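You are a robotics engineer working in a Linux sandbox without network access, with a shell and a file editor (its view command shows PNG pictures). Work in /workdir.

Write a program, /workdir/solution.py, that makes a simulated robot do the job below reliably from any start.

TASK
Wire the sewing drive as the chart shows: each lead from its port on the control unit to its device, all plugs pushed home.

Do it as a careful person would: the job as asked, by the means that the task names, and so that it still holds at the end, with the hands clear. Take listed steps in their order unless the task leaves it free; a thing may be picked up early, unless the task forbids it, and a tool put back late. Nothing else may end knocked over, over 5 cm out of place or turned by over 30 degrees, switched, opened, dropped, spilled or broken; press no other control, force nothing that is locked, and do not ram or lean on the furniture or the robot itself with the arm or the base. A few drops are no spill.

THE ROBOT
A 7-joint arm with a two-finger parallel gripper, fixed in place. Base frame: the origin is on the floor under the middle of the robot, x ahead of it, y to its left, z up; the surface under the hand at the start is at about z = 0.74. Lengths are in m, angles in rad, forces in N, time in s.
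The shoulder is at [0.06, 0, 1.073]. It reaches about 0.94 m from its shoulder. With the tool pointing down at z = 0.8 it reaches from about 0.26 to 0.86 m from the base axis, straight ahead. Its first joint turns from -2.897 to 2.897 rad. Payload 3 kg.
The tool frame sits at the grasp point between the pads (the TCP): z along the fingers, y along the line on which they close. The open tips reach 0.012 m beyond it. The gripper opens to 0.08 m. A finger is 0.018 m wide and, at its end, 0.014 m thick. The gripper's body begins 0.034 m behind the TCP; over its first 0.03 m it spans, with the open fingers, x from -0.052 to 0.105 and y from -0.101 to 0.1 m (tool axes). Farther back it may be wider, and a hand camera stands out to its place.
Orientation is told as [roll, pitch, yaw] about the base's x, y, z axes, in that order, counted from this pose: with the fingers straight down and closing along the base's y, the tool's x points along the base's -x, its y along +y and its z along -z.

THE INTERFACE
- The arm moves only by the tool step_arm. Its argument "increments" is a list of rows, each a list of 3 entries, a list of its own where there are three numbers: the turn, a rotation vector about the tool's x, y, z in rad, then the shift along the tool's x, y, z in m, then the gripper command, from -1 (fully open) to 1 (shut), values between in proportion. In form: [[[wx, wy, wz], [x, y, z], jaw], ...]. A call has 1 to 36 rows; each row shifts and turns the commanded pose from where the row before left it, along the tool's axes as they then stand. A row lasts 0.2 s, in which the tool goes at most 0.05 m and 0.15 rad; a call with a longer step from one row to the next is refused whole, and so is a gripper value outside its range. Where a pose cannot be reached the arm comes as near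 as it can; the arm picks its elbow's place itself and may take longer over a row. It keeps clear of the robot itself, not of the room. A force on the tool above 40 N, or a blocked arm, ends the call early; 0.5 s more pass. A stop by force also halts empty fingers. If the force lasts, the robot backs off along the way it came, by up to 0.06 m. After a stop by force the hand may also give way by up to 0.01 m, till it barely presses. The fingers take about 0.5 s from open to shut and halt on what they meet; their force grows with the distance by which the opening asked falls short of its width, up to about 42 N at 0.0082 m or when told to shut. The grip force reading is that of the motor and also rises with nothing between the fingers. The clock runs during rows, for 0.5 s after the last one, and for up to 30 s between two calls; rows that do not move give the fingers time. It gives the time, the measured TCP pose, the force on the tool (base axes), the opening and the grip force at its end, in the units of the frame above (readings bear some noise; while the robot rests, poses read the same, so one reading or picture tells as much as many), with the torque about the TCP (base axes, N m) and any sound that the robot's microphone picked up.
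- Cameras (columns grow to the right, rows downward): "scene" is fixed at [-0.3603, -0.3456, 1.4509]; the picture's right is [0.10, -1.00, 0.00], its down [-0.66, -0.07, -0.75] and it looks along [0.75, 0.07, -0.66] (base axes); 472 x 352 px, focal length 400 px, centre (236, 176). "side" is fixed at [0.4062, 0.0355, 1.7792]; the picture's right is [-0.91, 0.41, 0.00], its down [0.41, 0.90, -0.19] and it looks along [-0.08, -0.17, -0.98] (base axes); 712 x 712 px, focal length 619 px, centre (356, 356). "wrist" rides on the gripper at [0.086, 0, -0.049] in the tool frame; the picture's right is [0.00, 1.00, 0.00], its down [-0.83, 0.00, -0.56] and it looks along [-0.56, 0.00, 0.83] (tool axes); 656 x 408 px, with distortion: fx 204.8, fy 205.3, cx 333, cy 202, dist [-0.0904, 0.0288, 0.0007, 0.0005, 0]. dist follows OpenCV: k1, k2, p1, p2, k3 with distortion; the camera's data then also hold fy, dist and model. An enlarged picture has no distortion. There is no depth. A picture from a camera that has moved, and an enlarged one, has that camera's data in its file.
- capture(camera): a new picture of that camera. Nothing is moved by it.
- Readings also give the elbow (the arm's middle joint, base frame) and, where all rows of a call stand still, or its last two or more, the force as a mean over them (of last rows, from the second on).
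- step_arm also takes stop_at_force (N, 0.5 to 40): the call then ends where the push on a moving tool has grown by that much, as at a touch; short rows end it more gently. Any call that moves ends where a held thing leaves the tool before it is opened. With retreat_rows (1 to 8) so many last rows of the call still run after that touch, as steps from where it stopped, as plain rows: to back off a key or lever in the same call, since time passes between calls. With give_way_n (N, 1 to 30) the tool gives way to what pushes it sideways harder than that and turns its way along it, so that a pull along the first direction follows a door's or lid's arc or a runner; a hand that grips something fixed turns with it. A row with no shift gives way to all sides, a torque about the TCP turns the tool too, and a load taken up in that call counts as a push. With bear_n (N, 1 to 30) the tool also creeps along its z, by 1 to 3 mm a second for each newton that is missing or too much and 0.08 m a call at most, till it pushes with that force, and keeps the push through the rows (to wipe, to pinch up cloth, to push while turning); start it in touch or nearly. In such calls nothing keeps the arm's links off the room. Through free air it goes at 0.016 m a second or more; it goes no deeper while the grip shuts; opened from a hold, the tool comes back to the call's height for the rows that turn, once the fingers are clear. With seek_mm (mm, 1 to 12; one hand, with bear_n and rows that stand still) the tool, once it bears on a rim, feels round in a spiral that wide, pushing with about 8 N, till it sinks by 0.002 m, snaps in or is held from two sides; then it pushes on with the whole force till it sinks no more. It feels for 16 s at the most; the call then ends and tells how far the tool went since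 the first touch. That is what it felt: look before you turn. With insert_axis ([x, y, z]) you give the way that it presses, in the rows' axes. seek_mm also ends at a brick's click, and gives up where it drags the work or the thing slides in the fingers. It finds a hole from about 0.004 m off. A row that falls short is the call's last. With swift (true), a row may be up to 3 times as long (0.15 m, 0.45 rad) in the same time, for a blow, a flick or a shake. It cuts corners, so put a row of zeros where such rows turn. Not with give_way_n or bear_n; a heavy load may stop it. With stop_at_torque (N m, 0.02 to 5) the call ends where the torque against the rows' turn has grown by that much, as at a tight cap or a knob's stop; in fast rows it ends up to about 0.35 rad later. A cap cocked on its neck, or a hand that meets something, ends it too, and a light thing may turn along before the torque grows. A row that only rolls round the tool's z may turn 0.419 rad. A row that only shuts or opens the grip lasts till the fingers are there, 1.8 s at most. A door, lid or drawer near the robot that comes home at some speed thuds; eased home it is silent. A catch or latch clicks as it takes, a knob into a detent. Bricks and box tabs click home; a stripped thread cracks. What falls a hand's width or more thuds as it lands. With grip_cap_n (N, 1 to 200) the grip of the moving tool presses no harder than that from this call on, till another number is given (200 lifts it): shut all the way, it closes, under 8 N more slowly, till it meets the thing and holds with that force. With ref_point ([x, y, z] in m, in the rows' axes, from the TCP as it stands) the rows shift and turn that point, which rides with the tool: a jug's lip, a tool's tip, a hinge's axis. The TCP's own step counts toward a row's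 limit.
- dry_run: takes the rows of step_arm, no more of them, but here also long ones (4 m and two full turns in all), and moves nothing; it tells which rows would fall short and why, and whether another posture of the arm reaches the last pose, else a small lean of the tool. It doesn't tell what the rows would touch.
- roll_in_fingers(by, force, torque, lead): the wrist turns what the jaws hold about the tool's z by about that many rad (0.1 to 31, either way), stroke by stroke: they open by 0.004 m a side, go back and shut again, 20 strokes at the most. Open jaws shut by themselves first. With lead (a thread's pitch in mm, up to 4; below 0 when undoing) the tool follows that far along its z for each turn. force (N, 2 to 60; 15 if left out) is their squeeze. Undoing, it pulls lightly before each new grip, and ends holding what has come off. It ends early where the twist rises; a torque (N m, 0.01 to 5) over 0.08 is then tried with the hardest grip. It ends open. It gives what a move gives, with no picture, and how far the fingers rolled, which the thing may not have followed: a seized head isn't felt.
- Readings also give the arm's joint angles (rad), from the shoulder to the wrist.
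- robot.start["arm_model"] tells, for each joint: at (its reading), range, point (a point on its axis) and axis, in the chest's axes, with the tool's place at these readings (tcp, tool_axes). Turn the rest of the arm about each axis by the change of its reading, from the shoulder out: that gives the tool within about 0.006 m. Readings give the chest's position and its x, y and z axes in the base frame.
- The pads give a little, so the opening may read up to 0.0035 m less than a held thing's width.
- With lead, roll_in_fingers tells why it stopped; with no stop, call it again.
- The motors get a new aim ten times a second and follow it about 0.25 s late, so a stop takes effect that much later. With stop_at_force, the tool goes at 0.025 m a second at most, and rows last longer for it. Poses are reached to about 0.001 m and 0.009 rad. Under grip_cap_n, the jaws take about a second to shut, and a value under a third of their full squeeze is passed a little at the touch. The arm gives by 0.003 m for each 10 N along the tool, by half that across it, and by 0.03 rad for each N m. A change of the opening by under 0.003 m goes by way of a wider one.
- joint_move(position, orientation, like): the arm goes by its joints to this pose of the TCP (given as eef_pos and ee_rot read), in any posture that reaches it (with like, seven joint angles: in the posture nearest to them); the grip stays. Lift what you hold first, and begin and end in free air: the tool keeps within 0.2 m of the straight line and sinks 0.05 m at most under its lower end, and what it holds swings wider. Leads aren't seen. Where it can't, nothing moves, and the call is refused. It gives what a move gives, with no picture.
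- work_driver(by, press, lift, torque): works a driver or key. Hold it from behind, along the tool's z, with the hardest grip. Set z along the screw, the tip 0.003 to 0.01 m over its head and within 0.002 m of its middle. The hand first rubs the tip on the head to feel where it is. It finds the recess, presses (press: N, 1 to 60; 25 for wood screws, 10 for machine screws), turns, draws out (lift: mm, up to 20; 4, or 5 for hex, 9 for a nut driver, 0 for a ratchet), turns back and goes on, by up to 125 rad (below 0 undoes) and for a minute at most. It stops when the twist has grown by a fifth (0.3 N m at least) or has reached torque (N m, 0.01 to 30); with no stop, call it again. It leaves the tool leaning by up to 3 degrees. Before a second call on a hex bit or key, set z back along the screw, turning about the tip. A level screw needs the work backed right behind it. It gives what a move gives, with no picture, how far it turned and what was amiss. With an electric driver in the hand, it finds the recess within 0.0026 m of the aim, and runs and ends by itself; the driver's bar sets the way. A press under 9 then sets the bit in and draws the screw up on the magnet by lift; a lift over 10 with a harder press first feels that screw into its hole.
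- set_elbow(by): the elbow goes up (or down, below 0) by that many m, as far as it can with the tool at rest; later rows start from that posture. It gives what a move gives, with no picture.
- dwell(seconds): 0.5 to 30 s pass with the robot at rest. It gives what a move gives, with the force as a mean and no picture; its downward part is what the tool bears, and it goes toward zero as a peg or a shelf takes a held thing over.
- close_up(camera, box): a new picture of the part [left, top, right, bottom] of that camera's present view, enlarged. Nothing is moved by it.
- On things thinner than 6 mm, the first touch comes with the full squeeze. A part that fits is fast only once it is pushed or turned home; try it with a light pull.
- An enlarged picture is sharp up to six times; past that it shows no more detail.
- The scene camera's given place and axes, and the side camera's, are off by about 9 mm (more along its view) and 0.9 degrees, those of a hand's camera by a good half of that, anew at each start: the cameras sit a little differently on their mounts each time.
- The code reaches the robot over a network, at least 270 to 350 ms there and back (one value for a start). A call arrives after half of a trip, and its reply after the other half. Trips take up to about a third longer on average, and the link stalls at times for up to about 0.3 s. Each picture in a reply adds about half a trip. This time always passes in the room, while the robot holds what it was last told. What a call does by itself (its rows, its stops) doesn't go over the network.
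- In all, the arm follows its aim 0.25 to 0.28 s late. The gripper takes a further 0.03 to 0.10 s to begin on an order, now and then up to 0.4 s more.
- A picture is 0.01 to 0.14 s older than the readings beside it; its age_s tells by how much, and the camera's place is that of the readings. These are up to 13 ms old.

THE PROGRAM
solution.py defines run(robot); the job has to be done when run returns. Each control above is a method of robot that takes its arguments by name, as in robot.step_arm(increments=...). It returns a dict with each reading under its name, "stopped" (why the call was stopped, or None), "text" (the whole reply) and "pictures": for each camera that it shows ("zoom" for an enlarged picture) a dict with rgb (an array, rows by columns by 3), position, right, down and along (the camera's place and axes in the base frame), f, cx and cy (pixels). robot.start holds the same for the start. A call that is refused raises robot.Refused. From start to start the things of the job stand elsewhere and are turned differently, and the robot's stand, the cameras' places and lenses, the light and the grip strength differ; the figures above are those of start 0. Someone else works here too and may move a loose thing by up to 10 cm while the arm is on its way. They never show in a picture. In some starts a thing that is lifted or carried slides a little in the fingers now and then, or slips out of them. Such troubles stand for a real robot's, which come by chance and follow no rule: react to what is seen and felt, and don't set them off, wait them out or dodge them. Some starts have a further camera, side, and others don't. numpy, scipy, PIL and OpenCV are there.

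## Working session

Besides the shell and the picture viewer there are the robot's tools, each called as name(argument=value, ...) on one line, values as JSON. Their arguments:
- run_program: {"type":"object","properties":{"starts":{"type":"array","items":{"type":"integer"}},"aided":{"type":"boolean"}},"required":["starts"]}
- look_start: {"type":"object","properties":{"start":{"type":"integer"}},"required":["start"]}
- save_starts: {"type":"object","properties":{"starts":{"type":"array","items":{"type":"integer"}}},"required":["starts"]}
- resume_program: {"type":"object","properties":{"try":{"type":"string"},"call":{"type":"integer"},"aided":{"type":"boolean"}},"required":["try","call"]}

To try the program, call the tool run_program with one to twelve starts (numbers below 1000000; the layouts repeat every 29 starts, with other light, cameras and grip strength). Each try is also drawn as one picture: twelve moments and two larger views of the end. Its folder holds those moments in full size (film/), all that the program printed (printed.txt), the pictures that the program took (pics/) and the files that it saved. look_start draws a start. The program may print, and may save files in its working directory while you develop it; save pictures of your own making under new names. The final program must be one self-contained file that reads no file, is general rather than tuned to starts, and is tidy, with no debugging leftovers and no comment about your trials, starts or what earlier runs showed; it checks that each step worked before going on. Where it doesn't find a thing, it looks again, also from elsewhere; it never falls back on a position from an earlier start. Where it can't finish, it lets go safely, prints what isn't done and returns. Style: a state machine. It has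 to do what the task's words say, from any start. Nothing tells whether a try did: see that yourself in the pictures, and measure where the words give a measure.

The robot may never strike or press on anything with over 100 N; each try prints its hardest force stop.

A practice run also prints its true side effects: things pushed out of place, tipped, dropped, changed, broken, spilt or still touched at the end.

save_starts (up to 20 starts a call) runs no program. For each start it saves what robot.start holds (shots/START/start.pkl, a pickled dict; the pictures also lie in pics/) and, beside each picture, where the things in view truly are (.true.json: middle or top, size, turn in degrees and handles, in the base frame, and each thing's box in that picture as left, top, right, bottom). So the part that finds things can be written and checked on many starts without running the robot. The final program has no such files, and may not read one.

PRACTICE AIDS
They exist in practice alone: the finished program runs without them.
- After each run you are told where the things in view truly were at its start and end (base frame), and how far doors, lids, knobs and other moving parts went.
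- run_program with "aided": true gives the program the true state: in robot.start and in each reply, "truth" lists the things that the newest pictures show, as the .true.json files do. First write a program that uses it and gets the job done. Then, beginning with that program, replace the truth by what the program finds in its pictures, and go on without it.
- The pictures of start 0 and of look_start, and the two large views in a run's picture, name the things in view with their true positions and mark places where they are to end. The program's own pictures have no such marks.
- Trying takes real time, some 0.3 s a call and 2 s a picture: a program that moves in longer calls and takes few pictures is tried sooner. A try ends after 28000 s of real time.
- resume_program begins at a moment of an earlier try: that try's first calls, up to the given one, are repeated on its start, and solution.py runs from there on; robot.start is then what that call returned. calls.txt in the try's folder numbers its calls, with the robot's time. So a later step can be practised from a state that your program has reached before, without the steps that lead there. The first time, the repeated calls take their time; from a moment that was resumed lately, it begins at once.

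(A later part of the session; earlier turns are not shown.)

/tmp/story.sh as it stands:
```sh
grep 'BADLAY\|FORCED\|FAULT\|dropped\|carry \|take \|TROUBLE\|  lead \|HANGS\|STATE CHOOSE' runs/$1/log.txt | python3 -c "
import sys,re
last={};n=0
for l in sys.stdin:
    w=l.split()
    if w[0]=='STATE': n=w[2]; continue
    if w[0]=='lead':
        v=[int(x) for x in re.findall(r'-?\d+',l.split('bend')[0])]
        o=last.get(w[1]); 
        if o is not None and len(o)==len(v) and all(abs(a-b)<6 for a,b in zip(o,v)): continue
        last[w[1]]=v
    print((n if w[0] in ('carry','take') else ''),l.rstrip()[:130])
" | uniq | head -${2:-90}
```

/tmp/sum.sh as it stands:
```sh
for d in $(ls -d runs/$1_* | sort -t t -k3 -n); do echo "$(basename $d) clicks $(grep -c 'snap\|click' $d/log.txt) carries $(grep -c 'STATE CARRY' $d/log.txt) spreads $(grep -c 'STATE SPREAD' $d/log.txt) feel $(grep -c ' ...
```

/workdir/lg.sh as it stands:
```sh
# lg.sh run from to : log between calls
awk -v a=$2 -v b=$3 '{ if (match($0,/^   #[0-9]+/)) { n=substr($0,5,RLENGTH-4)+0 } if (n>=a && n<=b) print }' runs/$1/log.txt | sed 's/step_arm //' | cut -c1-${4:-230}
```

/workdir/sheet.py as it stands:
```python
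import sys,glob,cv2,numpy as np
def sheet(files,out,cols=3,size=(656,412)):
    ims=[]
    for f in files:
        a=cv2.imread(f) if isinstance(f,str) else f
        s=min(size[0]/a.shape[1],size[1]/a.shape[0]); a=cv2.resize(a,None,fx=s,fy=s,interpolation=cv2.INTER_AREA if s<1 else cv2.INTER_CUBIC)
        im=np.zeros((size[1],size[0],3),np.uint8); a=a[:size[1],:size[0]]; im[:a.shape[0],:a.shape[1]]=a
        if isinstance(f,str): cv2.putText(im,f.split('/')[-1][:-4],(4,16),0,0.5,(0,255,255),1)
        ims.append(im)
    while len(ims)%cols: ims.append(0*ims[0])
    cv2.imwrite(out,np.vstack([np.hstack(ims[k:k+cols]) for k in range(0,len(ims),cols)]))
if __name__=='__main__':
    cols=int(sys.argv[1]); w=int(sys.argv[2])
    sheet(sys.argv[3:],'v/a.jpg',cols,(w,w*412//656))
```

```bash
cd /workdir; sh /tmp/sum.sh 034; for r in 034_start224 032_start213; do echo == $r; grep -n 'above 40\|40 N\|force on the tool' runs/$r/log.txt | grep -v 'changed by as much' | cut -c1-420; done; sh /tmp/story.sh 034_start224 200 | cut -c1-130
```

```text
034_start215 clicks 8 carries 8 spreads 0 feel 2 leant 0 refused 0 END 8 troubles 0 calls 399
034_start216 clicks 8 carries 7 spreads 0 feel 2 leant 0 refused 0 END 8 troubles 0 calls 392
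034_start217 clicks 8 carries 6 spreads 0 feel 1 leant 0 refused 0 END 8 troubles 0 calls 347
034_start218 clicks 8 carries 5 spreads 0 feel 1 leant 0 refused 0 END 8 troubles 0 calls 347
034_start219 clicks 8 carries 6 spreads 0 feel 3 leant 0 refused 0 END 8 troubles 0 calls 370
034_start220 clicks 8 carries 6 spreads 0 feel 0 leant 0 refused 0 END 8 troubles 0 calls 371
034_start221 clicks 8 carries 6 spreads 0 feel 4 leant 0 refused 0 END 8 troubles 0 calls 372
034_start222 clicks 8 carries 6 spreads 0 feel 0 leant 0 refused 0 END 8 troubles 0 calls 369
034_start223 clicks 8 carries 6 spreads 0 feel 0 leant 0 refused 0 END 8 troubles 0 calls 344
034_start224 clicks 8 carries 16 spreads 0 feel 0 leant 0 refused 0 END 8 troubles 0 calls 551
034_start225 clicks 8 carries 6 spreads 0 feel 1 leant 0 refused 0 END 8 troubles 0 calls 342
034_start226 clicks 8 carries 7 spreads 0 feel 2 leant 0 refused 0 END 8 troubles 0 calls 386
== 034_start224
289:   #188 step_arm t=411.0 p=[0.142, -0.2692, 0.7533] q=[-1.35, 0.3, 0.17, 2.99, 0.36, -0.15, -3.21] F=[-0.1, -0.7, 1.0] w=0.018 ['stops so far: 1, the hardest at 40 N', 'stopped in row 1: the force on the tool passed its limit at 40 N (the readings are from after the stop); the commanded pose is now the measured one']
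290:   #189 step_arm t=414.4 p=[0.142, -0.2679, 0.7535] q=[-1.35, 0.3, 0.17, 2.99, 0.35, -0.14, -3.2] F=[-0.1, 0.8, 0.9] w=0.0034 ['mean force: [0.03, 0.93, 3.8]', 'stops so far: 2, the hardest at 40 N', 'stopped in row 2: the force on the tool passed its limit at 40 N (the readings are from after the stop); the commanded pose is now the measured one']
291:   #190 step_arm t=418.2 p=[0.1415, -0.2665, 0.7554] q=[-1.35, 0.28, 0.18, 3.0, 0.35, -0.14, -3.2] F=[0.3, -0.1, 0.7] w=0.0034 ['stops so far: 2, the hardest at 40 N']
292:   #191 step_arm t=419.5 p=[0.1416, -0.2667, 0.7555] q=[-1.35, 0.28, 0.18, 3.0, 0.35, -0.14, -3.2] F=[-0.8, 0.4, 0.3] w=0.0034 ['mean force: [0.12, 0.0, -0.28]', 'stops so far: 2, the hardest at 40 N']
294:   #192 step_arm t=424.2 p=[0.2295, -0.314, 1.0554] q=[-0.8, -0.6, -0.26, 2.67, -0.16, 1.06, -2.61] F=[0.1, -0.1, -0.7] w=0.0034 ['stops so far: 2, the hardest at 40 N']
295:   #193 step_arm t=427.8 p=[0.4161, -0.1776, 1.0512] q=[-0.57, -0.44, 0.1, 2.57, 0.05, 1.0, -2.06] F=[-0.3, 0.6, -0.6] w=0.0034 ['stops so far: 2, the hardest at 40 N']
296:   #194 step_arm t=431.4 p=[0.6046, -0.0398, 1.0461] q=[-0.43, 0.03, 0.36, 2.1, -0.01, 1.02, -1.3] F=[-0.3, 0.0, -0.2] w=0.0034 ['stops so far: 2, the hardest at 40 N']
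297:   #195 joint_move t=433.2 p=[0.6045, -0.04, 1.0462] q=[-0.43, 0.02, 0.36, 2.1, -0.01, 1.02, -1.3] F=[-0.9, 0.0, -0.3] w=0.0034 ['stops so far: 2, the hardest at 40 N']
298:   #196 step_arm t=438.6 p=[0.4219, -0.0084, 0.7946] q=[-0.32, 0.18, 0.23, 2.81, -0.26, 0.15, -1.07] F=[0.8, 0.7, 0.0] w=0.0034 ['stops so far: 2, the hardest at 40 N']
300:   #197 step_arm t=441.3 p=[0.4077, -0.0088, 0.7639] q=[-0.15, 0.29, 0.03, 2.82, -0.4, 0.03, -0.96] F=[1.1, 0.3, -0.5] w=0.0034 ['stops so far: 2, the hardest at 40 N']
301:   #198 step_arm t=442.7 p=[0.4077, -0.0089, 0.7639] q=[-0.15, 0.29, 0.03, 2.82, -0.4, 0.04, -0.96] F=[0.1, -0.1, 0.4] w=0.0242 ['mean force: [-0.01, 0.1, 0.23]', 'stops so far: 2, the hardest at 40 N']
302:   #199 step_arm t=444.4 p=[0.4086, -0.0094, 0.7947] q=[-0.33, 0.16, 0.23, 2.85, -0.26, 0.13, -1.07] F=[0.8, 0.1, 0.3] w=0.0242 ['stops so far: 2, the hardest at 40 N']
303:   #200 step_arm t=446.6 p=[0.4085, -0.008, 0.9049] q=[-0.42, -0.29, 0.44, 2.86, 0.23, 0.58, -1.41] F=[0.2, 0.6, -0.6] w=0.0799 ['stops so far: 2, the hardest at 40 N']
306:   #202 joint_move t=450.2 p=[0.3273, -0.2577, 1.0844] q=[-0.78, -0.32, 0.01, 2.34, 0.01, 1.48, 0.01] F=[0.2, -0.5, 0.1] w=0.0799 ['stops so far: 2, the hardest at 40 N']
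317:   #205 joint_move t=455.8 p=[0.452, 0.0377, 0.9101] q=[-0.28, -0.17, 0.39, 2.74, 0.12, 0.57, -0.22] F=[0.2, 0.5, 0.3] w=0.0799 ['stops so far: 2, the hardest at 40 N']
318:   #206 step_arm t=457.6 p=[0.4515, 0.0376, 0.7997] q=[-0.25, 0.22, 0.28, 2.72, -0.27, 0.21, 0.06] F=[0.8, -1.0, -0.4] w=0.0449 ['stops so far: 2, the hardest at 40 N']
320:   #208 step_arm t=460.3 p=[0.4535, 0.0351, 0.7707] q=[-0.16, 0.32, 0.16, 2.68, -0.38, 0.15, 0.13] F=[0.3, -0.6, 0.3] w=0.0177 ['stops so far: 2, the hardest at 40 N']
321:   #209 step_arm t=462.6 p=[0.452, 0.035, 0.7573] q=[-0.11, 0.37, 0.11, 2.67, -0.41, 0.11, 0.16] F=[1.0, 0.3, 0.3] w=0.0177 ['stops so far: 2, the hardest at 40 N']
322:   #210 step_arm t=463.8 p=[0.452, 0.0354, 0.7539] q=[-0.12, 0.38, 0.12, 2.67, -0.4, 0.1, 0.16] F=[-0.5, -0.9, 0.1] w=0.0177 ['stops so far: 2, the hardest at 40 N']
323:   #211 step_arm t=464.8 p=[0.4523, 0.0356, 0.753] q=[-0.1, 0.39, 0.09, 2.67, -0.42, 0.09, 0.17] F=[1.3, -0.6, -0.4] w=0.0177 ['stops so far: 2, the hardest at 40 N']
324:   #212 step_arm t=466.5 p=[0.4521, 0.0355, 0.7529] q=[-0.1, 0.39, 0.1, 2.67, -0.41, 0.09, 0.17] F=[-0.7, -0.2, -0.6] w=0.0032 ['mean force: [0.11, -0.07, 0.3]', 'stops so far: 2, the hardest at 40 N']
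326:   #213 step_arm t=470.9 p=[0.5097, -0.0463, 1.0197] q=[-0.4, -0.23, 0.29, 2.46, 0.09, 0.91, -0.4] F=[0.2, 0.1, 0.2] w=0.0032 ['stops so far: 2, the hardest at 40 N']
327:   #214 step_arm t=474.3 p=[0.3888, -0.2116, 1.0195] q=[-0.53, -0.42, -0.04, 2.64, -0.03, 0.92, -0.99] F=[0.3, 0.0, -0.7] w=0.0032 ['stops so far: 2, the hardest at 40 N']
328:   #215 step_arm t=477.8 p=[0.268, -0.376, 1.0162] q=[-0.67, -0.31, -0.39, 2.53, -0.14, 0.9, -1.58] F=[0.0, 0.0, -0.3] w=0.0032 ['stops so far: 2, the hardest at 40 N']
329:   #216 joint_move t=479.4 p=[0.2681, -0.376, 1.0165] q=[-1.02, -0.28, -0.04, 2.53, -0.01, 0.89, -1.68] F=[0.0, -0.1, -0.4] w=0.0032 ['stops so far: 2, the hardest at 40 N']
330:   #217 step_arm t=484.6 p=[0.1781, -0.229, 0.7912] q=[-0.98, 0.06, -0.1, 2.95, 0.01, 0.44, -1.73] F=[0.0, -0.5, -0.7] w=0.0032 ['stops so far: 2, the hardest at 40 N']
332:   #218 step_arm t=487.0 p=[0.1724, -0.2197, 0.765] q=[-0.99, 0.16, -0.09, 2.97, 0.06, 0.29, -1.76] F=[0.0, -0.3, -0.3] w=0.0032 ['stops so far: 2, the hardest at 40 N']
333:   #219 step_arm t=488.5 p=[0.1727, -0.2201, 0.7647] q=[-1.0, 0.17, -0.08, 2.97, 0.08, 0.28, -1.78] F=[-0.2, 0.0, 0.2] w=0.0244 ['mean force: [0.04, 0.02, -0.13]', 'stops so far: 2, the hardest at 40 N']
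334:   #220 step_arm t=490.1 p=[0.1737, -0.22, 0.7949] q=[-0.97, 0.02, -0.12, 2.98, -0.0, 0.44, -1.7] F=[-0.3, -0.9, 0.2] w=0.0244 ['stops so far: 2, the hardest at 40 N']
335:   #221 step_arm t=492.4 p=[0.172, -0.2197, 0.9043] q=[-1.03, -0.46, -0.08, 2.98, -0.04, 0.92, -1.67] F=[-1.0, 0.8, -0.1] w=0.0802 ['stops so far: 2, the hardest at 40 N']
338:   #223 joint_move t=496.3 p=[0.3281, -0.2578, 1.0846] q=[-0.79, -0.32, 0.02, 2.34, 0.01, 1.48, 0.01] F=[-0.6, 0.3, -0.6] w=0.0802 ['stops so far: 2, the hardest at 40 N']
349:   #226 joint_move t=504.3 p=[0.1456, -0.2681, 0.9093] q=[-0.94, -0.37, -0.35, 2.88, -0.16, 0.92, -2.76] F=[0.3, 0.1, 0.8] w=0.0802 ['stops so far: 2, the hardest at 40 N']
350:   #227 step_arm t=506.1 p=[0.1447, -0.2682, 0.8002] q=[-0.85, 0.07, -0.39, 2.88, 0.06, 0.51, -2.92] F=[-0.6, -0.7, 0.7] w=0.0463 ['stops so far: 2, the hardest at 40 N']
352:   #229 step_arm t=509.0 p=[0.1457, -0.2678, 0.7708] q=[-0.87, 0.19, -0.32, 2.87, 0.21, 0.38, -3.02] F=[-0.3, 0.0, 0.3] w=0.0183 ['stops so far: 2, the hardest at 40 N']
353:   #230 step_arm t=511.2 p=[0.1452, -0.2679, 0.7581] q=[-1.4, 0.28, 0.27, 2.98, 0.55, -0.14, -3.29] F=[-0.2, 0.7, -0.8] w=0.0183 ['stops so far: 2, the hardest at 40 N']
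354:   #231 step_arm t=512.9 p=[0.1456, -0.2679, 0.7545] q=[-1.38, 0.3, 0.26, 2.98, 0.55, -0.15, -3.29] F=[0.4, -1.0, -0.6] w=0.0183 ['stops so far: 2, the hardest at 40 N']
355:   #232 step_arm t=513.9 p=[0.1453, -0.2691, 0.7529] q=[-1.38, 0.31, 0.26, 2.97, 0.55, -0.15, -3.29] F=[0.6, 0.0, -0.2] w=0.0183 ['stops so far: 2, the hardest at 40 N']
356:   #233 step_arm t=516.3 p=[0.1454, -0.269, 0.7529] q=[-1.38, 0.31, 0.26, 2.97, 0.55, -0.15, -3.29] F=[0.5, 1.0, 0.4] w=0.0032 ['mean force: [0.04, 0.06, 0.0]', 'stops so far: 2, the hardest at 40 N']
358:   #234 step_arm t=520.9 p=[0.2269, -0.3132, 1.0483] q=[-0.72, -0.61, -0.35, 2.69, -0.23, 1.05, -2.5] F=[0.0, -0.7, -0.2] w=0.0032 ['stops so far: 2, the hardest at 40 N']
359:   #235 step_arm t=524.6 p=[0.4148, -0.176, 1.0457] q=[-0.47, -0.44, 0.01, 2.59, 0.01, 0.99, -1.98] F=[0.2, 0.1, -0.8] w=0.0032 ['stops so far: 2, the hardest at 40 N']
360:   #236 step_arm t=528.2 p=[0.605, -0.0406, 1.0419] q=[-0.33, 0.03, 0.26, 2.11, -0.01, 1.0, -1.25] F=[0.3, 0.5, -1.6] w=0.0032 ['stops so far: 2, the hardest at 40 N']
361:   #237 step_arm t=533.6 p=[0.429, 0.0039, 0.7933] q=[-0.22, 0.2, 0.18, 2.79, -0.22, 0.16, -1.0] F=[1.1, 0.1, 0.3] w=0.0032 ['stops so far: 2, the hardest at 40 N']
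363:   #238 step_arm t=536.3 p=[0.4153, 0.0048, 0.7642] q=[-0.14, 0.3, 0.07, 2.8, -0.36, 0.05, -0.89] F=[-0.6, 0.1, -0.8] w=0.0032 ['stops so far: 2, the hardest at 40 N']
364:   #239 step_arm t=537.7 p=[0.4154, 0.0048, 0.7643] q=[-0.14, 0.3, 0.07, 2.8, -0.36, 0.05, -0.89] F=[-0.9, -0.5, -0.9] w=0.0242 ['mean force: [0.02, -0.2, 0.08]', 'stops so far: 2, the hardest at 40 N']
365:   #240 step_arm t=539.4 p=[0.4149, 0.0046, 0.7937] q=[-0.28, 0.18, 0.22, 2.83, -0.27, 0.14, -0.97] F=[-1.0, 0.1, 1.4] w=0.0242 ['stops so far: 2, the hardest at 40 N']
366:   #241 step_arm t=541.6 p=[0.4151, 0.0054, 0.9047] q=[-0.29, -0.27, 0.34, 2.86, 0.17, 0.54, -1.28] F=[0.1, 0.3, 0.8] w=0.0798 ['stops so far: 2, the hardest at 40 N']
369:   #243 joint_move t=545.1 p=[0.3278, -0.2583, 1.0846] q=[-0.8, -0.32, 0.03, 2.33, 0.01, 1.48, 0.01] F=[0.3, -0.8, -0.8] w=0.0798 ['stops so far: 2, the hardest at 40 N']
380:   #246 joint_move t=550.7 p=[0.4466, 0.0385, 0.9092] q=[-0.27, -0.18, 0.39, 2.75, 0.13, 0.56, -0.41] F=[-0.7, 0.1, 0.4] w=0.0798 ['stops so far: 2, the hardest at 40 N']
381:   #247 step_arm t=552.6 p=[0.4462, 0.0383, 0.8003] q=[-0.25, 0.21, 0.28, 2.74, -0.27, 0.21, -0.13] F=[1.3, -0.8, 0.3] w=0.0446 ['stops so far: 2, the hardest at 40 N']
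383:   #249 step_arm t=554.8 p=[0.4481, 0.0376, 0.7708] q=[-0.16, 0.32, 0.17, 2.7, -0.38, 0.14, -0.04] F=[0.1, -0.7, 0.0] w=0.0182 ['stops so far: 2, the hardest at 40 N']
384:   #250 step_arm t=557.0 p=[0.4464, 0.037, 0.758] q=[-0.12, 0.36, 0.12, 2.69, -0.41, 0.1, -0.02] F=[0.2, 0.1, 0.4] w=0.0182 ['stops so far: 2, the hardest at 40 N']
385:   #251 step_arm t=558.5 p=[0.4476, 0.0366, 0.7529] q=[-0.08, 0.38, 0.08, 2.68, -0.42, 0.09, 0.0] F=[-0.5, 0.1, -0.3] w=0.0182 ['stops so far: 2, the hardest at 40 N']
386:   #252 step_arm t=560.8 p=[0.4476, 0.0368, 0.7539] q=[-0.08, 0.38, 0.08, 2.68, -0.42, 0.09, 0.0] F=[0.3, 0.8, 0.0] w=0.0031 ['mean force: [0.06, -0.15, -0.07]', 'stops so far: 2, the hardest at 40 N']
388:   #253 step_arm t=565.0 p=[0.518, -0.037, 1.003] q=[-0.38, -0.18, 0.3, 2.46, 0.07, 0.86, -0.55] F=[0.4, -0.1, 0.6] w=0.0031 ['stops so far: 2, the hardest at 40 N']
389:   #254 step_arm t=568.5 p=[0.4008, -0.1998, 1.0034] q=[-0.55, -0.37, 0.02, 2.65, 0.0, 0.87, -1.14] F=[-0.6, 0.4, 0.3] w=0.0031 ['stops so far: 2, the hardest at 40 N']
390:   #255 step_arm t=571.9 p=[0.2821, -0.3598, 1.0019] q=[-0.7, -0.3, -0.32, 2.57, -0.11, 0.86, -1.69] F=[-0.5, 1.1, -0.7] w=0.0031 ['stops so far: 2, the hardest at 40 N']
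391:   #256 step_arm t=577.0 p=[0.1662, -0.2367, 0.7901] q=[-0.7, 0.07, -0.42, 2.94, 0.05, 0.44, -1.93] F=[0.1, -0.6, -0.1] w=0.0031 ['stops so far: 2, the hardest at 40 N']
393:   #257 step_arm t=579.4 p=[0.1614, -0.228, 0.7639] q=[-0.75, 0.18, -0.31, 2.96, 0.28, 0.3, -2.1] F=[-0.7, -0.5, 0.2] w=0.0031 ['stops so far: 2, the hardest at 40 N']
394:   #258 step_arm t=580.9 p=[0.1615, -0.228, 0.764] q=[-0.75, 0.18, -0.31, 2.96, 0.28, 0.3, -2.1] F=[0.4, -0.1, 0.3] w=0.0244 ['mean force: [0.09, -0.15, 0.29]', 'stops so far: 2, the hardest at 40 N']
395:   #259 step_arm t=582.5 p=[0.1615, -0.2269, 0.7934] q=[-0.7, 0.03, -0.43, 2.98, 0.06, 0.44, -1.94] F=[-0.4, 0.0, 0.5] w=0.0244 ['stops so far: 2, the hardest at 40 N']
396:   #260 step_arm t=584.8 p=[0.1624, -0.2284, 0.9038] q=[-0.84, -0.47, -0.37, 2.97, -0.2, 0.93, -1.72] F=[0.5, -0.7, -0.1] w=0.0796 ['stops so far: 2, the hardest at 40 N']
399:   #262 joint_move t=588.8 p=[0.3278, -0.2575, 1.0845] q=[-0.78, -0.33, 0.01, 2.34, 0.01, 1.48, 0.02] F=[-1.2, 0.0, -0.1] w=0.0796 ['stops so far: 2, the hardest at 40 N']
410:   #265 joint_move t=594.5 p=[0.4114, 0.0034, 0.9101] q=[-0.28, -0.3, 0.33, 2.87, 0.18, 0.57, -0.56] F=[-0.3, 0.0, 0.2] w=0.0796 ['stops so far: 2, the hardest at 40 N']
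411:   #266 step_arm t=596.6 p=[0.4099, 0.0028, 0.7989] q=[-0.31, 0.15, 0.26, 2.85, -0.23, 0.15, -0.27] F=[0.2, 0.1, 0.3] w=0.0395 ['stops so far: 2, the hardest at 40 N']
413:   #268 step_arm t=598.8 p=[0.4122, 0.0041, 0.7721] q=[-0.18, 0.26, 0.09, 2.82, -0.38, 0.06, -0.16] F=[-0.1, -0.5, 0.0] w=0.018 ['stops so far: 2, the hardest at 40 N']
414:   #269 step_arm t=601.2 p=[0.4103, 0.004, 0.7565] q=[-0.12, 0.32, 0.03, 2.8, -0.4, 0.02, -0.14] F=[0.4, -0.3, 0.5] w=0.018 ['stops so far: 2, the hardest at 40 N']
415:   #270 step_arm t=602.5 p=[0.4112, 0.0037, 0.7539] q=[-0.11, 0.34, 0.02, 2.79, -0.4, 0.02, -0.13] F=[-0.2, 0.8, 0.7] w=0.018 ['stops so far: 2, the hardest at 40 N']
416:   #271 step_arm t=603.6 p=[0.4109, 0.0029, 0.7528] q=[-0.08, 0.34, -0.01, 2.79, -0.41, 0.01, -0.13] F=[0.3, 0.5, 0.0] w=0.018 ['stops so far: 2, the hardest at 40 N']
417:   #272 step_arm t=605.9 p=[0.411, 0.0029, 0.7529] q=[-0.08, 0.34, -0.01, 2.79, -0.41, 0.01, -0.13] F=[-0.4, 0.6, -0.2] w=0.0035 ['mean force: [-0.07, 0.1, 0.09]', 'stops so far: 2, the hardest at 40 N']
419:   #273 step_arm t=610.2 p=[0.4794, -0.0856, 0.9996] q=[-0.5, -0.27, 0.3, 2.56, 0.11, 0.85, -0.73] F=[0.2, -0.3, -0.5] w=0.0035 ['stops so far: 2, the hardest at 40 N']
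420:   #274 step_arm t=613.2 p=[0.6032, -0.0394, 0.9994] q=[-0.43, 0.08, 0.36, 2.17, -0.04, 0.89, -0.83] F=[0.1, 0.3, -0.5] w=0.0035 ['stops so far: 2, the hardest at 40 N']
421:   #275 joint_move t=614.9 p=[0.6032, -0.0399, 0.9991] q=[-0.09, 0.07, 0.01, 2.18, 0.0, 0.89, -0.86] F=[-0.7, -1.6, -1.3] w=0.0035 ['stops so far: 2, the hardest at 40 N']
422:   #276 step_arm t=619.9 p=[0.4841, 0.0807, 0.7899] q=[0.11, 0.3, 0.06, 2.6, -0.09, 0.24, -0.53] F=[0.0, -0.5, -0.1] w=0.0035 ['stops so far: 2, the hardest at 40 N']
424:   #277 step_arm t=622.4 p=[0.4775, 0.0871, 0.7642] q=[0.14, 0.38, 0.04, 2.6, -0.11, 0.17, -0.49] F=[0.7, 0.1, 0.4] w=0.0035 ['stops so far: 2, the hardest at 40 N']
425:   #278 step_arm t=623.8 p=[0.4774, 0.0871, 0.7642] q=[0.14, 0.38, 0.04, 2.6, -0.11, 0.17, -0.49] F=[-0.6, 0.2, -0.1] w=0.0246 ['mean force: [0.04, -0.18, 0.2]', 'stops so far: 2, the hardest at 40 N']
426:   #279 step_arm t=625.4 p=[0.4779, 0.0877, 0.7943] q=[0.12, 0.28, 0.07, 2.62, -0.09, 0.24, -0.51] F=[0.3, -0.4, -0.2] w=0.0246 ['stops so far: 2, the hardest at 40 N']
427:   #280 step_arm t=627.6 p=[0.4766, 0.0859, 0.9034] q=[0.08, -0.06, 0.13, 2.64, 0.02, 0.55, -0.6] F=[-0.3, -0.2, 0.8] w=0.0802 ['stops so far: 2, the hardest at 40 N']
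< truncated lines 92-367 >
....0523, 0.8021] q=[-0.27, 0.34, 0.12, 2.48, -0.43, 0.28, 1.27] F=[0.4, 1.3, 0.3] w=0.0259 ['stops so far: 1, the hardest at 40 N']
924:   #549 step_arm t=1210.8 p=[0.5351, -0.0512, 0.7748] q=[-0.22, 0.42, 0.06, 2.46, -0.48, 0.22, 1.32] F=[-0.3, 0.4, 0.2] w=0.0259 ['stops so far: 1, the hardest at 40 N']
925:   #550 step_arm t=1213.1 p=[0.5344, -0.0506, 0.7613] q=[-0.19, 0.46, 0.04, 2.44, -0.48, 0.2, 1.34] F=[0.1, -0.6, 0.0] w=0.0259 ['stops so far: 1, the hardest at 40 N']
926:   #551 step_arm t=1214.5 p=[0.5356, -0.0517, 0.759] q=[-0.19, 0.47, 0.03, 2.44, -0.49, 0.19, 1.34] F=[-0.7, -0.3, 0.4] w=0.0259 ['stops so far: 1, the hardest at 40 N']
927:   #552 step_arm t=1215.9 p=[0.5355, -0.0516, 0.7587] q=[-0.19, 0.47, 0.03, 2.44, -0.49, 0.19, 1.34] F=[0.3, 1.0, 0.4] w=0.016 ['mean force: [-0.25, -0.16, 0.08]', 'stops so far: 1, the hardest at 40 N']
928:   #553 step_arm t=1217.6 p=[0.5226, -0.0304, 0.7621] q=[-0.13, 0.44, 0.01, 2.48, -0.5, 0.17, 1.39] F=[-0.2, -0.4, -0.9] w=0.016 ['stops so far: 1, the hardest at 40 N']
930:   #554 step_arm t=1220.5 p=[0.5466, -0.0879, 0.7884] q=[-0.39, 0.41, 0.16, 2.42, -0.47, 0.26, 0.98] F=[0.3, 0.3, -0.2] w=0.016 ['stops so far: 1, the hardest at 40 N']
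934:   #556 step_arm t=1223.1 p=[0.553, -0.093, 0.786] q=[-0.4, 0.43, 0.16, 2.4, -0.46, 0.26, 0.97] F=[0.1, -0.6, -0.2] w=0.016 ['stops so far: 1, the hardest at 40 N']
938:   #558 step_arm t=1225.0 p=[0.5532, -0.094, 0.7859] q=[-0.39, 0.43, 0.15, 2.4, -0.47, 0.26, 0.98] F=[0.1, -0.6, 0.4] w=0.016 ['stops so far: 1, the hardest at 40 N']
942:   #560 step_arm t=1227.1 p=[0.552, -0.0931, 0.7871] q=[-0.4, 0.43, 0.16, 2.4, -0.46, 0.26, 0.97] F=[-0.6, -0.3, -0.5] w=0.016 ['stops so far: 1, the hardest at 40 N']
946:   #562 step_arm t=1229.0 p=[0.5533, -0.094, 0.7869] q=[-0.4, 0.43, 0.16, 2.4, -0.46, 0.26, 0.96] F=[0.5, 0.3, 0.0] w=0.016 ['stops so far: 1, the hardest at 40 N']
951:   #564 step_arm t=1232.4 p=[0.5576, -0.0978, 0.7866] q=[-0.4, 0.44, 0.16, 2.38, -0.46, 0.26, 0.96] F=[-1.0, 1.8, -1.0] w=0.016 ['stops so far: 1, the hardest at 40 N']
954:   #565 step_arm t=1234.7 p=[0.5639, -0.1047, 0.7866] q=[-0.42, 0.45, 0.17, 2.35, -0.44, 0.28, 0.94] F=[-12.1, 11.2, 0.6] w=0.016 ['heard: snap', 'stops so far: 1, the hardest at 40 N']
955:   #566 step_arm t=1237.0 p=[0.564, -0.1047, 0.7866] q=[-0.42, 0.45, 0.16, 2.35, -0.44, 0.28, 0.94] F=[0.4, -0.2, 0.6] w=0.0262 ['mean force: [0.0, 0.33, 0.02]', 'stops so far: 1, the hardest at 40 N']
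956:   #567 step_arm t=1238.8 p=[0.5675, -0.1093, 0.8271] q=[-0.47, 0.35, 0.23, 2.37, -0.36, 0.37, 0.86] F=[-0.1, -0.6, -0.4] w=0.0262 ['stops so far: 1, the hardest at 40 N']
961:   #569 step_arm t=1241.5 p=[0.5382, -0.0801, 0.9269] q=[-0.5, 0.02, 0.34, 2.5, -0.12, 0.55, 0.73] F=[-0.1, 0.1, 0.1] w=0.0262 ['stops so far: 1, the hardest at 40 N']
963:   #570 joint_move t=1243.8 p=[0.3636, -0.2228, 1.0858] q=[-0.6, -0.31, -0.05, 2.32, 0.03, 1.48, 0.13] F=[-0.2, 0.4, -0.7] w=0.0262 ['stops so far: 1, the hardest at 40 N']
970:   #573 joint_move t=1249.1 p=[0.4734, -0.105, 0.9078] q=[-0.36, -0.09, 0.11, 2.7, 0.05, 0.43, -0.16] F=[-0.4, -0.8, 0.7] w=0.0262 ['stops so far: 1, the hardest at 40 N']
971:   #574 step_arm t=1251.0 p=[0.4739, -0.1051, 0.8025] q=[-0.33, 0.25, 0.07, 2.68, -0.04, 0.11, -0.09] F=[0.8, 0.3, 0.5] w=0.0299 ['stops so far: 1, the hardest at 40 N']
975:   #576 step_arm t=1253.6 p=[0.4729, -0.1024, 0.7735] q=[-0.29, 0.35, 0.03, 2.66, -0.04, 0.02, -0.03] F=[0.4, -0.5, 0.0] w=0.0299 ['stops so far: 1, the hardest at 40 N']
976:   #577 step_arm t=1255.6 p=[0.4716, -0.1027, 0.7611] q=[-0.27, 0.39, 0.02, 2.65, -0.04, 0.0, -0.03] F=[-0.2, 0.6, 0.2] w=0.0299 ['stops so far: 1, the hardest at 40 N']
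977:   #578 step_arm t=1256.9 p=[0.4721, -0.1024, 0.7579] q=[-0.28, 0.41, 0.02, 2.65, -0.04, -0.0, -0.03] F=[0.2, 0.6, -0.4] w=0.0299 ['stops so far: 1, the hardest at 40 N']
978:   #579 step_arm t=1258.3 p=[0.472, -0.1025, 0.7579] q=[-0.28, 0.41, 0.02, 2.65, -0.04, -0.0, -0.03] F=[1.0, 0.0, 0.0] w=0.0163 ['mean force: [0.11, -0.07, 0.05]', 'stops so far: 1, the hardest at 40 N']
979:   #580 step_arm t=1260.0 p=[0.4477, -0.0983, 0.763] q=[-0.28, 0.36, 0.02, 2.72, -0.04, -0.04, -0.04] F=[0.7, -0.2, 0.2] w=0.0163 ['stops so far: 1, the hardest at 40 N']
981:   #581 step_arm t=1263.9 p=[0.3974, -0.2335, 0.7861] q=[-0.49, 0.29, -0.08, 2.72, 0.12, 0.04, 0.1] F=[-0.3, -0.3, 0.2] w=0.0163 ['stops so far: 1, the hardest at 40 N']
985:   #583 step_arm t=1266.4 p=[0.4038, -0.2389, 0.7851] q=[-0.49, 0.3, -0.09, 2.69, 0.12, 0.07, 0.1] F=[-0.1, 0.1, -0.9] w=0.0163 ['stops so far: 1, the hardest at 40 N']
989:   #585 step_arm t=1268.3 p=[0.404, -0.24, 0.7863] q=[-0.49, 0.3, -0.09, 2.68, 0.11, 0.07, 0.1] F=[0.5, 0.3, 0.2] w=0.0163 ['stops so far: 1, the hardest at 40 N']
994:   #587 step_arm t=1271.9 p=[0.4092, -0.245, 0.7856] q=[-0.47, 0.31, -0.1, 2.66, 0.11, 0.08, 0.11] F=[-2.0, 2.0, 0.1] w=0.0163 ['stops so far: 1, the hardest at 40 N']
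997:   #588 step_arm t=1274.2 p=[0.415, -0.251, 0.7857] q=[-0.48, 0.32, -0.1, 2.63, 0.11, 0.1, 0.11] F=[-11.1, 12.6, 4.3] w=0.0163 ['heard: snap', 'stops so far: 1, the hardest at 40 N']
998:   #589 step_arm t=1276.0 p=[0.415, -0.251, 0.7857] q=[-0.48, 0.32, -0.1, 2.64, 0.11, 0.1, 0.11] F=[0.1, -0.6, 0.2] w=0.0261 ['mean force: [0.07, 0.1, 0.07]', 'stops so far: 1, the hardest at 40 N']
999:   #590 step_arm t=1277.9 p=[0.418, -0.2552, 0.8256] q=[-0.43, 0.2, -0.17, 2.65, 0.06, 0.21, 0.14] F=[-0.6, -0.4, 0.1] w=0.0261 ['stops so far: 1, the hardest at 40 N']
1004:   #592 step_arm t=1280.7 p=[0.3904, -0.2269, 0.9255] q=[-0.4, -0.22, -0.22, 2.77, -0.14, 0.5, 0.3] F=[-0.4, -0.4, -0.3] w=0.0261 ['stops so far: 1, the hardest at 40 N']
1006:   #593 joint_move t=1283.1 p=[0.3631, -0.2231, 1.0851] q=[-0.56, -0.32, -0.08, 2.33, 0.02, 1.47, 0.14] F=[0.3, -0.3, -0.3] w=0.0261 ['stops so far: 1, the hardest at 40 N']
1011:   #596 step_arm t=1288.7 p=[0.558, -0.099, 0.866] q=[-0.32, 0.24, 0.12, 2.37, -0.05, 0.55, 0.62] F=[-1.0, 0.2, 0.2] w=0.08 ['stops so far: 1, the hardest at 40 N']
1015:   #598 step_arm t=1291.4 p=[0.4897, -0.1684, 0.8664] q=[-0.43, 0.13, 0.06, 2.53, -0.01, 0.47, 0.42] F=[0.9, 1.2, 0.0] w=0.08 ['stops so far: 1, the hardest at 40 N']
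1019:   #600 step_arm t=1294.2 p=[0.4103, -0.2466, 0.8661] q=[-0.56, 0.06, -0.05, 2.63, 0.01, 0.46, 0.17] F=[-0.3, 0.0, 0.8] w=0.08 ['stops so far: 1, the hardest at 40 N']
1023:   #602 step_arm t=1296.7 p=[0.3795, -0.2775, 0.8677] q=[-0.62, 0.04, -0.1, 2.66, 0.01, 0.45, 0.06] F=[-0.1, -0.1, 0.1] w=0.08 ['stops so far: 1, the hardest at 40 N']
1027:   #604 step_arm t=1299.1 p=[0.3479, -0.3093, 0.8654] q=[-0.67, 0.05, -0.15, 2.66, 0.01, 0.44, -0.05] F=[0.3, 0.1, -0.1] w=0.08 ['stops so far: 1, the hardest at 40 N']
1031:   #606 step_arm t=1301.7 p=[0.3187, -0.3398, 0.8678] q=[-0.72, 0.05, -0.2, 2.64, 0.03, 0.45, -0.16] F=[-0.1, 0.3, 0.9] w=0.08 ['stops so far: 1, the hardest at 40 N']
1035:   #608 step_arm t=1304.5 p=[0.2508, -0.4081, 0.8653] q=[-0.83, 0.11, -0.29, 2.56, 0.07, 0.48, -0.4] F=[-0.5, 0.3, 0.0] w=0.08 ['stops so far: 1, the hardest at 40 N']
1043:   #611 step_arm t=1307.3 p=[0.2507, -0.4071, 0.8665] q=[-0.83, 0.11, -0.29, 2.57, 0.06, 0.48, -0.39] F=[-0.7, 0.1, -0.1] w=0.08 ['stops so far: 1, the hardest at 40 N']
1050:   #613 step_arm t=1310.1 p=[0.2531, -0.4061, 0.8184] q=[-0.92, 0.24, -0.16, 2.61, 0.33, 0.21, -0.61] F=[1.1, 0.5, 0.1] w=0.0257 ['stops so far: 1, the hardest at 40 N']
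1051:   #614 step_arm t=1311.7 p=[0.2519, -0.4087, 0.7997] q=[-0.96, 0.3, -0.12, 2.58, 0.38, 0.17, -0.65] F=[-0.5, 0.2, 0.7] w=0.0257 ['stops so far: 1, the hardest at 40 N']
1052:   #615 step_arm t=1314.0 p=[0.2534, -0.4074, 0.7872] q=[-0.98, 0.35, -0.08, 2.57, 0.4, 0.14, -0.67] F=[-0.4, 0.9, -0.1] w=0.0257 ['stops so far: 1, the hardest at 40 N']
1053:   #616 step_arm t=1315.3 p=[0.2537, -0.4076, 0.7844] q=[-0.99, 0.35, -0.07, 2.57, 0.41, 0.13, -0.68] F=[0.1, -0.1, -0.1] w=0.0257 ['stops so far: 1, the hardest at 40 N']
1054:   #617 step_arm t=1316.7 p=[0.253, -0.4082, 0.7844] q=[-0.99, 0.35, -0.08, 2.57, 0.41, 0.13, -0.68] F=[-2.4, -1.1, -0.3] w=0.016 ['mean force: [-1.44, -1.3, 0.54]', 'stops so far: 1, the hardest at 40 N']
1057:   #618 step_arm t=1318.3 p=[0.2544, -0.4094, 0.7847] q=[-1.0, 0.36, -0.07, 2.56, 0.42, 0.14, -0.68] F=[-9.4, 6.5, 3.3] w=0.016 ['stops so far: 1, the hardest at 40 N']
1058:   #619 step_arm t=1320.2 p=[0.2544, -0.4093, 0.7847] q=[-1.0, 0.36, -0.07, 2.57, 0.42, 0.14, -0.68] F=[-0.7, 0.3, 0.5] w=0.0259 ['mean force: [0.04, -0.17, -0.29]', 'stops so far: 1, the hardest at 40 N']
1059:   #620 step_arm t=1322.1 p=[0.2578, -0.4123, 0.8253] q=[-0.91, 0.23, -0.17, 2.59, 0.32, 0.23, -0.59] F=[-0.2, -0.1, -0.5] w=0.0259 ['stops so far: 1, the hardest at 40 N']
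1064:   #622 step_arm t=1324.9 p=[0.2305, -0.3851, 0.9259] q=[-0.88, -0.16, -0.29, 2.71, -0.01, 0.48, -0.38] F=[-0.3, 0.5, 0.0] w=0.0259 ['stops so far: 1, the hardest at 40 N']
1066:   #623 joint_move t=1327.3 p=[0.363, -0.2225, 1.085] q=[-0.6, -0.32, -0.05, 2.33, 0.03, 1.47, 0.13] F=[0.6, 0.0, 0.4] w=0.0259 ['stops so far: 1, the hardest at 40 N']
1071:   #626 step_arm t=1332.7 p=[0.5588, -0.099, 0.8657] q=[-0.35, 0.24, 0.15, 2.37, -0.07, 0.54, 0.64] F=[-0.6, 0.1, 0.8] w=0.0798 ['stops so far: 1, the hardest at 40 N']
1075:   #628 step_arm t=1335.4 p=[0.487, -0.1692, 0.8652] q=[-0.47, 0.13, 0.09, 2.53, -0.02, 0.48, 0.42] F=[0.4, -0.2, 0.2] w=0.0798 ['stops so far: 1, the hardest at 40 N']
1079:   #630 step_arm t=1338.0 p=[0.4115, -0.2469, 0.8673] q=[-0.6, 0.06, -0.01, 2.63, 0.0, 0.46, 0.17] F=[0.2, 0.4, -0.6] w=0.0798 ['stops so far: 1, the hardest at 40 N']
1083:   #632 step_arm t=1340.6 p=[0.3795, -0.2779, 0.8669] q=[-0.65, 0.04, -0.06, 2.66, -0.0, 0.44, 0.07] F=[-0.2, -0.5, 0.7] w=0.0798 ['stops so far: 1, the hardest at 40 N']
1087:   #634 step_arm t=1343.2 p=[0.3497, -0.3084, 0.8657] q=[-0.7, 0.04, -0.11, 2.66, 0.02, 0.44, -0.05] F=[0.6, 0.5, -0.2] w=0.0798 ['stops so far: 1, the hardest at 40 N']
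1091:   #636 step_arm t=1345.6 p=[0.3177, -0.3398, 0.866] q=[-0.75, 0.05, -0.16, 2.64, 0.01, 0.45, -0.14] F=[-0.8, 0.1, -0.5] w=0.0798 ['stops so far: 1, the hardest at 40 N']
1095:   #638 step_arm t=1348.2 p=[0.2524, -0.4071, 0.8661] q=[-0.87, 0.11, -0.25, 2.57, 0.06, 0.48, -0.39] F=[0.3, 0.5, 0.6] w=0.0798 ['stops so far: 1, the hardest at 40 N']
1099:   #640 step_arm t=1351.0 p=[0.1749, -0.4812, 0.8666] q=[-1.0, 0.22, -0.32, 2.42, 0.13, 0.53, -0.65] F=[0.8, 1.4, -0.3] w=0.0798 ['stops so far: 1, the hardest at 40 N']
1103:   #642 step_arm t=1353.8 p=[0.1474, -0.4542, 0.9669] q=[-1.0, -0.11, -0.38, 2.48, -0.06, 0.76, -0.56] F=[0.2, 0.9, 0.1] w=0.0798 ['stops so far: 1, the hardest at 40 N']
1104:   #643 step_arm t=1355.1 p=[0.1474, -0.4537, 0.9667] q=[-1.0, -0.11, -0.38, 2.48, -0.06, 0.76, -0.55] F=[0.4, 0.0, 0.4] w=0.0798 ['mean force: [0.05, 0.05, -0.07]', 'stops so far: 1, the hardest at 40 N']
1105:   #644 step_arm t=1356.8 p=[0.1475, -0.454, 0.9968] q=[-1.0, -0.16, -0.38, 2.45, -0.08, 0.85, -0.54] F=[0.6, -0.1, 0.7] w=0.0798 ['stops so far: 1, the hardest at 40 N']
1106:   #645 step_arm t=1358.2 p=[0.1473, -0.4538, 1.0069] q=[-1.0, -0.18, -0.38, 2.44, -0.09, 0.88, -0.53] F=[0.3, -0.4, 0.2] w=0.0798 ['stops so far: 1, the hardest at 40 N']
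     lead green [(-74, 77, -38), (-165, -12, -34)] bend [-225.0, 122.0] len 288 {}
     lead yellow [(-132, 346, 32), (-65, 234, 32)] bend [-217.0, 219.0] len 288 {}
     lead red [(-133, -117, -28), (-194, -231, -28)] bend [-282.0, -110.0] len 286 {}
     lead blue [(-94, 157, 5), (-84, 17, 3)] bend [-220.0, 77.0] len 288 {'green': 6}
20     carry yellow [-0.215  0.255  0.025] handle [-0.217  0.219] 115 s -0.0
     lead yellow [(-80, 308, -5), (-74, 216, 14)] bend [-218.0, 253.0] len 284 {}
39     carry red [-0.144  0.4    0.025] handle [-0.196 -0.084] -26 s 0.102
     lead red [(-77, 416, 6), (-136, 212, -28)] bend [-216.0, 337.0] len 286 {}
59     carry green [-0.152 -0.05   0.025] handle [-0.137  0.126] -29 s 0.094
     lead green [(-80, -30, 10), (-93, -225, -14)] bend [-207.0, -123.0] len 286 {}
79     carry green [-0.215 -0.104  0.025] handle [-0.207 -0.123] 82 s 0.001
     lead green [(-89, -74, -33), (-78, -143, 10)] bend [-220.0, -99.0] len 286 {}
99     carry blue [-0.164 -0.195  0.025] handle [-0.185  0.146] 21 s 0.083
     lead blue [(-79, -164, 17), (-81, -350, -7)] bend [-200.0, -266.0] len 288 {}
120     carry red [-0.215  0.079  0.025] handle [-0.217  0.336] 61 s -0.001
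     lead yellow [(-80, 309, -9), (-81, 222, 4)] bend [-224.0, 268.0] len 286 {}
     lead red [(-94, 127, -21), (-94, 89, 46)] bend [-220.0, 77.0] len 286 {}
139     carry green [-0.211  0.352  0.025] handle [-0.216 -0.118] 112 s -0.02
     lead green [(-80, 413, -18), (-81, 336, 21)] bend [-216.0, 374.0] len 282 {}
160     carry green [-0.215 -0.049  0.025] handle [-0.216  0.374] 87 s 0.001
     lead green [(-86, -14, -24), (-79, -91, 13)] bend [-219.0, -48.0] len 286 {}
181     carry green [-0.195  0.284  0.025] handle [-0.199 -0.089] 141 s -0.048
     lead green [(-59, 372, -16), (-85, 273, 24)] bend [-204.0, 329.0] len 284 {}
204     carry green [-0.212 -0.033  0.025] handle [-0.197  0.346] 58 s 0.018
     lead green [(-98, -21, -34), (-72, -86, 17)] bend [-217.0, -51.0] len 284 {}
225     carry green [-0.2    0.298  0.025] handle [-0.197 -0.086] 138 s -0.042
     lead green [(-55, 378, -15), (-91, 302, 39)] bend [-203.0, 339.0] len 284 {}
     lead yellow [(-49, 332, -7), (-80, 221, 6)] bend [-202.0, 293.0] len 286 {'green': 2}
245     carry green [-0.215 -0.047  0.025] handle [-0.202  0.343] 69 s 0.003
     lead green [(-91, -15, -28), (-85, -88, 26)] bend [-219.0, -50.0] len 284 {}
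264     carry yellow [-0.215  0.4    0.025] handle [-0.202  0.293] 71 s 0.0
     lead yellow [(-74, 445, -9), (-72, 356, 10)] bend [-216.0, 400.0] len 286 {}
284     carry green [-0.195  0.212  0.025] handle [-0.2   -0.093] 137 s -0.049
     lead green [(-58, 294, -18), (-94, 217, 43)] bend [-203.0, 258.0] len 286 {}
304     carry blue [-0.215 -0.25   0.025] handle [-0.2   -0.265] 84 s -0.0
     lead blue [(-87, -223, -27), (-82, -295, 12)] bend [-216.0, -248.0] len 288 {}
323     carry yellow [-0.215 -0.105  0.025] handle [-0.216  0.4  ] 90 s 0.0
     lead yellow [(-78, -53, -7), (-76, -150, 8)] bend [-220.0, -102.0] len 286 {}
345     take red motor [-94. 127.   8.]
     lead red [(-119, 5, -34)] bend [-166.0, 147.0] len 354 {}
366     take red C [-119.    5.    8.]
387     take yellow lamp [ -76. -150.    8.]
     lead yellow [(-76, -53, -5)] bend [-170.0, -149.0] len 358 {}
408     take yellow B [-76. -53.   8.]
430     take blue lift [ -82. -295.    8.]
     lead blue [(-86, -216, -53)] bend [-164.0, -249.0] len 366 {}
459     take blue D [ -86. -216.    8.]
482     take green treadle [-58. 294.   8.]
     lead green [(-90, 213, 56)] bend [-168.0, 255.0] len 358 {}
504     take green A [-90. 213.   8.]
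```

```bash
cd /workdir; grep 'plan ready' runs/034_start224/log.txt | cut -c1-220 | sed -n 5,18p; sh lg.sh 034_start224 183 187 170; grep -n 'stops so far: 1' runs/032_start213/log.txt | head -1 | cut -c1-330
```

```text
    plan ready [] stuck [] [('blue', -0.25), ('red', 0.08), ('green', 0.4), ('yellow', -0.105), ('green', 0.255)]
    plan ready [] stuck [] [('red', 0.08), ('green', 0.4), ('blue', -0.25), ('yellow', -0.105), ('green', 0.255)]
    plan ready ['red'] stuck [] [('green', 0.4), ('blue', -0.25), ('yellow', -0.105), ('green', 0.255)]
    plan ready ['red'] stuck [] [('green', -0.05), ('yellow', 0.4), ('green', 0.255), ('blue', -0.25), ('yellow', -0.105)]
    plan ready ['red'] stuck [] [('green', 0.4), ('blue', -0.25), ('yellow', -0.105), ('green', 0.255)]
    plan ready ['red'] stuck [] [('green', -0.05), ('yellow', 0.4), ('green', 0.255), ('blue', -0.25), ('yellow', -0.105)]
    plan ready ['red'] stuck [] [('green', 0.4), ('blue', -0.25), ('yellow', -0.105), ('green', 0.255)]
    plan ready ['red'] stuck [] [('green', -0.05), ('yellow', 0.4), ('green', 0.255), ('blue', -0.25), ('yellow', -0.105)]
    plan ready ['red'] stuck [] [('yellow', 0.4), ('green', 0.255), ('blue', -0.25), ('yellow', -0.105)]
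    plan ready ['red'] stuck [] [('green', 0.255), ('blue', -0.25), ('yellow', -0.105)]
    plan ready ['green', 'red'] stuck [] [('blue', -0.25), ('yellow', -0.105)]
    plan ready ['green', 'red', 'blue'] stuck [] [('yellow', -0.105)]
    plan ready ['green', 'yellow', 'red', 'blue'] stuck [] []
    plan ready ['green', 'yellow', 'blue'] stuck [] []
   #183 t=404.1 p=[0.1417, -0.2691, 0.7994] q=[-0.99, 0.06, -0.27, 2.88, 0.04, 0.5, -2.98] F=[0.4, -1.1, 0.2] w=0.0448 
   #184 close_up wrist
   #185 t=406.3 p=[0.1432, -0.2681, 0.771] q=[-1.0, 0.18, -0.23, 2.87, 0.14, 0.38, -3.04] F=[-0.1, -0.2, -0.4] w=0.018 
   #186 t=408.5 p=[0.1417, -0.2691, 0.7577] q=[-1.37, 0.27, 0.18, 3.0, 0.35, -0.14, -3.21] F=[-0.5, 0.5, -0.8] w=0.018 
   #187 t=409.8 p=[0.1429, -0.2692, 0.7541] q=[-1.37, 0.29, 0.19, 2.99, 0.35, -0.15, -3.2] F=[-0.4, -0.6, 0.6] w=0.018 
703:   #429 step_arm t=987.5 p=[0.1451, -0.2875, 0.7658] q=[-1.09, 0.22, -0.14, 2.86, 0.16, 0.27, -3.17] F=[0.6, -0.3, 0.6] w=0.0153 ['mean force: [-0.77, 0.46, 3.07]', 'stops so far: 1, the hardest at 40 N', 'stopped in row 1: the force on the tool passed its limit at 40 N (the readings are from after the stop); the commanded p
```

```bash
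cd /workdir; sh lg.sh 034_start224 158 160 170 | grep -v '#'; sh lg.sh 034_start224 202 204 170 | grep -v '#'; sh lg.sh 032_start213 424 430 230 | grep '#'; cat /tmp/ov2.py | head -30
```

```text
    lead green [(-80, 413, -18), (-81, 336, 21)] bend [-216.0, 374.0] len 282 {}
    lead yellow [(-80, 309, -9), (-80, 221, 4)] bend [-224.0, 268.0] len 286 {'green': 9}
    lead red [(-94, 126, -22), (-94, 88, 47)] bend [-220.0, 74.0] len 288 {}
    lead blue [(-79, -165, 16), (-80, -350, -6)] bend [-200.0, -264.0] len 286 {}
STATE CHOOSE 160
    plan ready ['red'] stuck [] [('green', -0.05), ('yellow', 0.4), ('green', 0.255), ('blue', -0.25), ('yellow', -0.105)]
    carry green [-0.215 -0.049  0.025] handle [-0.216  0.374] 87 s 0.001
STATE PINCH_CABLE 160
    lead green [(-59, 372, -16), (-85, 273, 24)] bend [-204.0, 329.0] len 284 {}
    lead yellow [(-80, 309, -9), (-81, 222, 5)] bend [-225.0, 269.0] len 284 {'green': 2}
    lead red [(-94, 127, -22), (-94, 89, 47)] bend [-220.0, 77.0] len 286 {}
    lead blue [(-79, -164, 16), (-80, -350, -7)] bend [-200.0, -266.0] len 288 {}
STATE CHOOSE 204
    plan ready ['red'] stuck [] [('green', -0.05), ('yellow', 0.4), ('green', 0.255), ('blue', -0.25), ('yellow', -0.105)]
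    carry green [-0.212 -0.033  0.025] handle [-0.197  0.346] 58 s 0.018
STATE PINCH_CABLE 204
   #424 t=977.1 p=[0.2047, -0.2648, 0.754] q=[-1.09, 0.3, 0.08, 2.94, 0.23, -0.1, -3.54] F=[-0.1, 0.4, -0.1] w=0.0034 ['mean force: [-0.17, 0.06, 0.16]']
   #425 t=979.6 p=[0.2047, -0.2656, 0.8089] q=[-0.98, 0.04, -0.09, 2.86, 0.01, 0.48, -3.38] F=[0.5, 0.4, -0.7] w=0.0034 
   #426 t=982.3 p=[0.1445, -0.2876, 0.8112] q=[-1.07, 0.03, -0.22, 2.87, 0.0, 0.48, -3.06] F=[3.0, -2.6, -1.6] w=0.0034 
   #427 t=984.4 p=[0.1439, -0.2863, 0.7845] q=[-1.07, 0.14, -0.18, 2.87, 0.1, 0.35, -3.12] F=[0.4, 0.1, 0.7] w=0.0035 
   #428 t=986.4 p=[0.1455, -0.2876, 0.766] q=[-1.09, 0.22, -0.14, 2.86, 0.16, 0.27, -3.16] F=[0.0, -0.2, 0.0] w=0.0035 
   #429 t=987.5 p=[0.1451, -0.2875, 0.7658] q=[-1.09, 0.22, -0.14, 2.86, 0.16, 0.27, -3.17] F=[0.6, -0.3, 0.6] w=0.0153 ['mean force: [-0.77, 0.46, 3.07]', 'stops so far: 1, the hardest at 40 N', 'stopped in row 1: the force on th
   #430 t=989.1 p=[0.1454, -0.2876, 0.7958] q=[-1.06, 0.09, -0.2, 2.88, 0.06, 0.4, -3.1] F=[0.2, -0.6, -0.1] w=0.0237 ['stops so far: 1, the hardest at 40 N']
import sys; sys.path.insert(0,'/workdir')
import dev,lib,cv2,numpy as np
from sheet import sheet
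ims=[]
for a in sys.argv[1:]:
    run,ws=a.split(':'); run='runs/'+run.replace('/','_start'); P=dev.pics(run); b,S=dev.bench(run)
    pairs=[(n,n+1) for n in sorted(P) if n+1 in P and b.local(P[n].p)[2]>0.35]
    for w in ws.split(','):
        n,c=pairs[int(w[1:])] if w[0]=='i' else min(pairs,key=lambda p:abs(p[0]-int(w)))
        o=lib.Overhead([P[n],P[c]],b,[]); im=o.rgb[::-1,::-1,::-1].copy(); cv2.putText(im,'%s %d'%(a.split(':')[0],n),(4,360),0,0.8,(0,255,255),2); ims.append(im)
sheet(ims,'v/a.jpg',2 if len(ims)<=6 else 3,(720,296) if len(ims)<=6 else (560,230))
```

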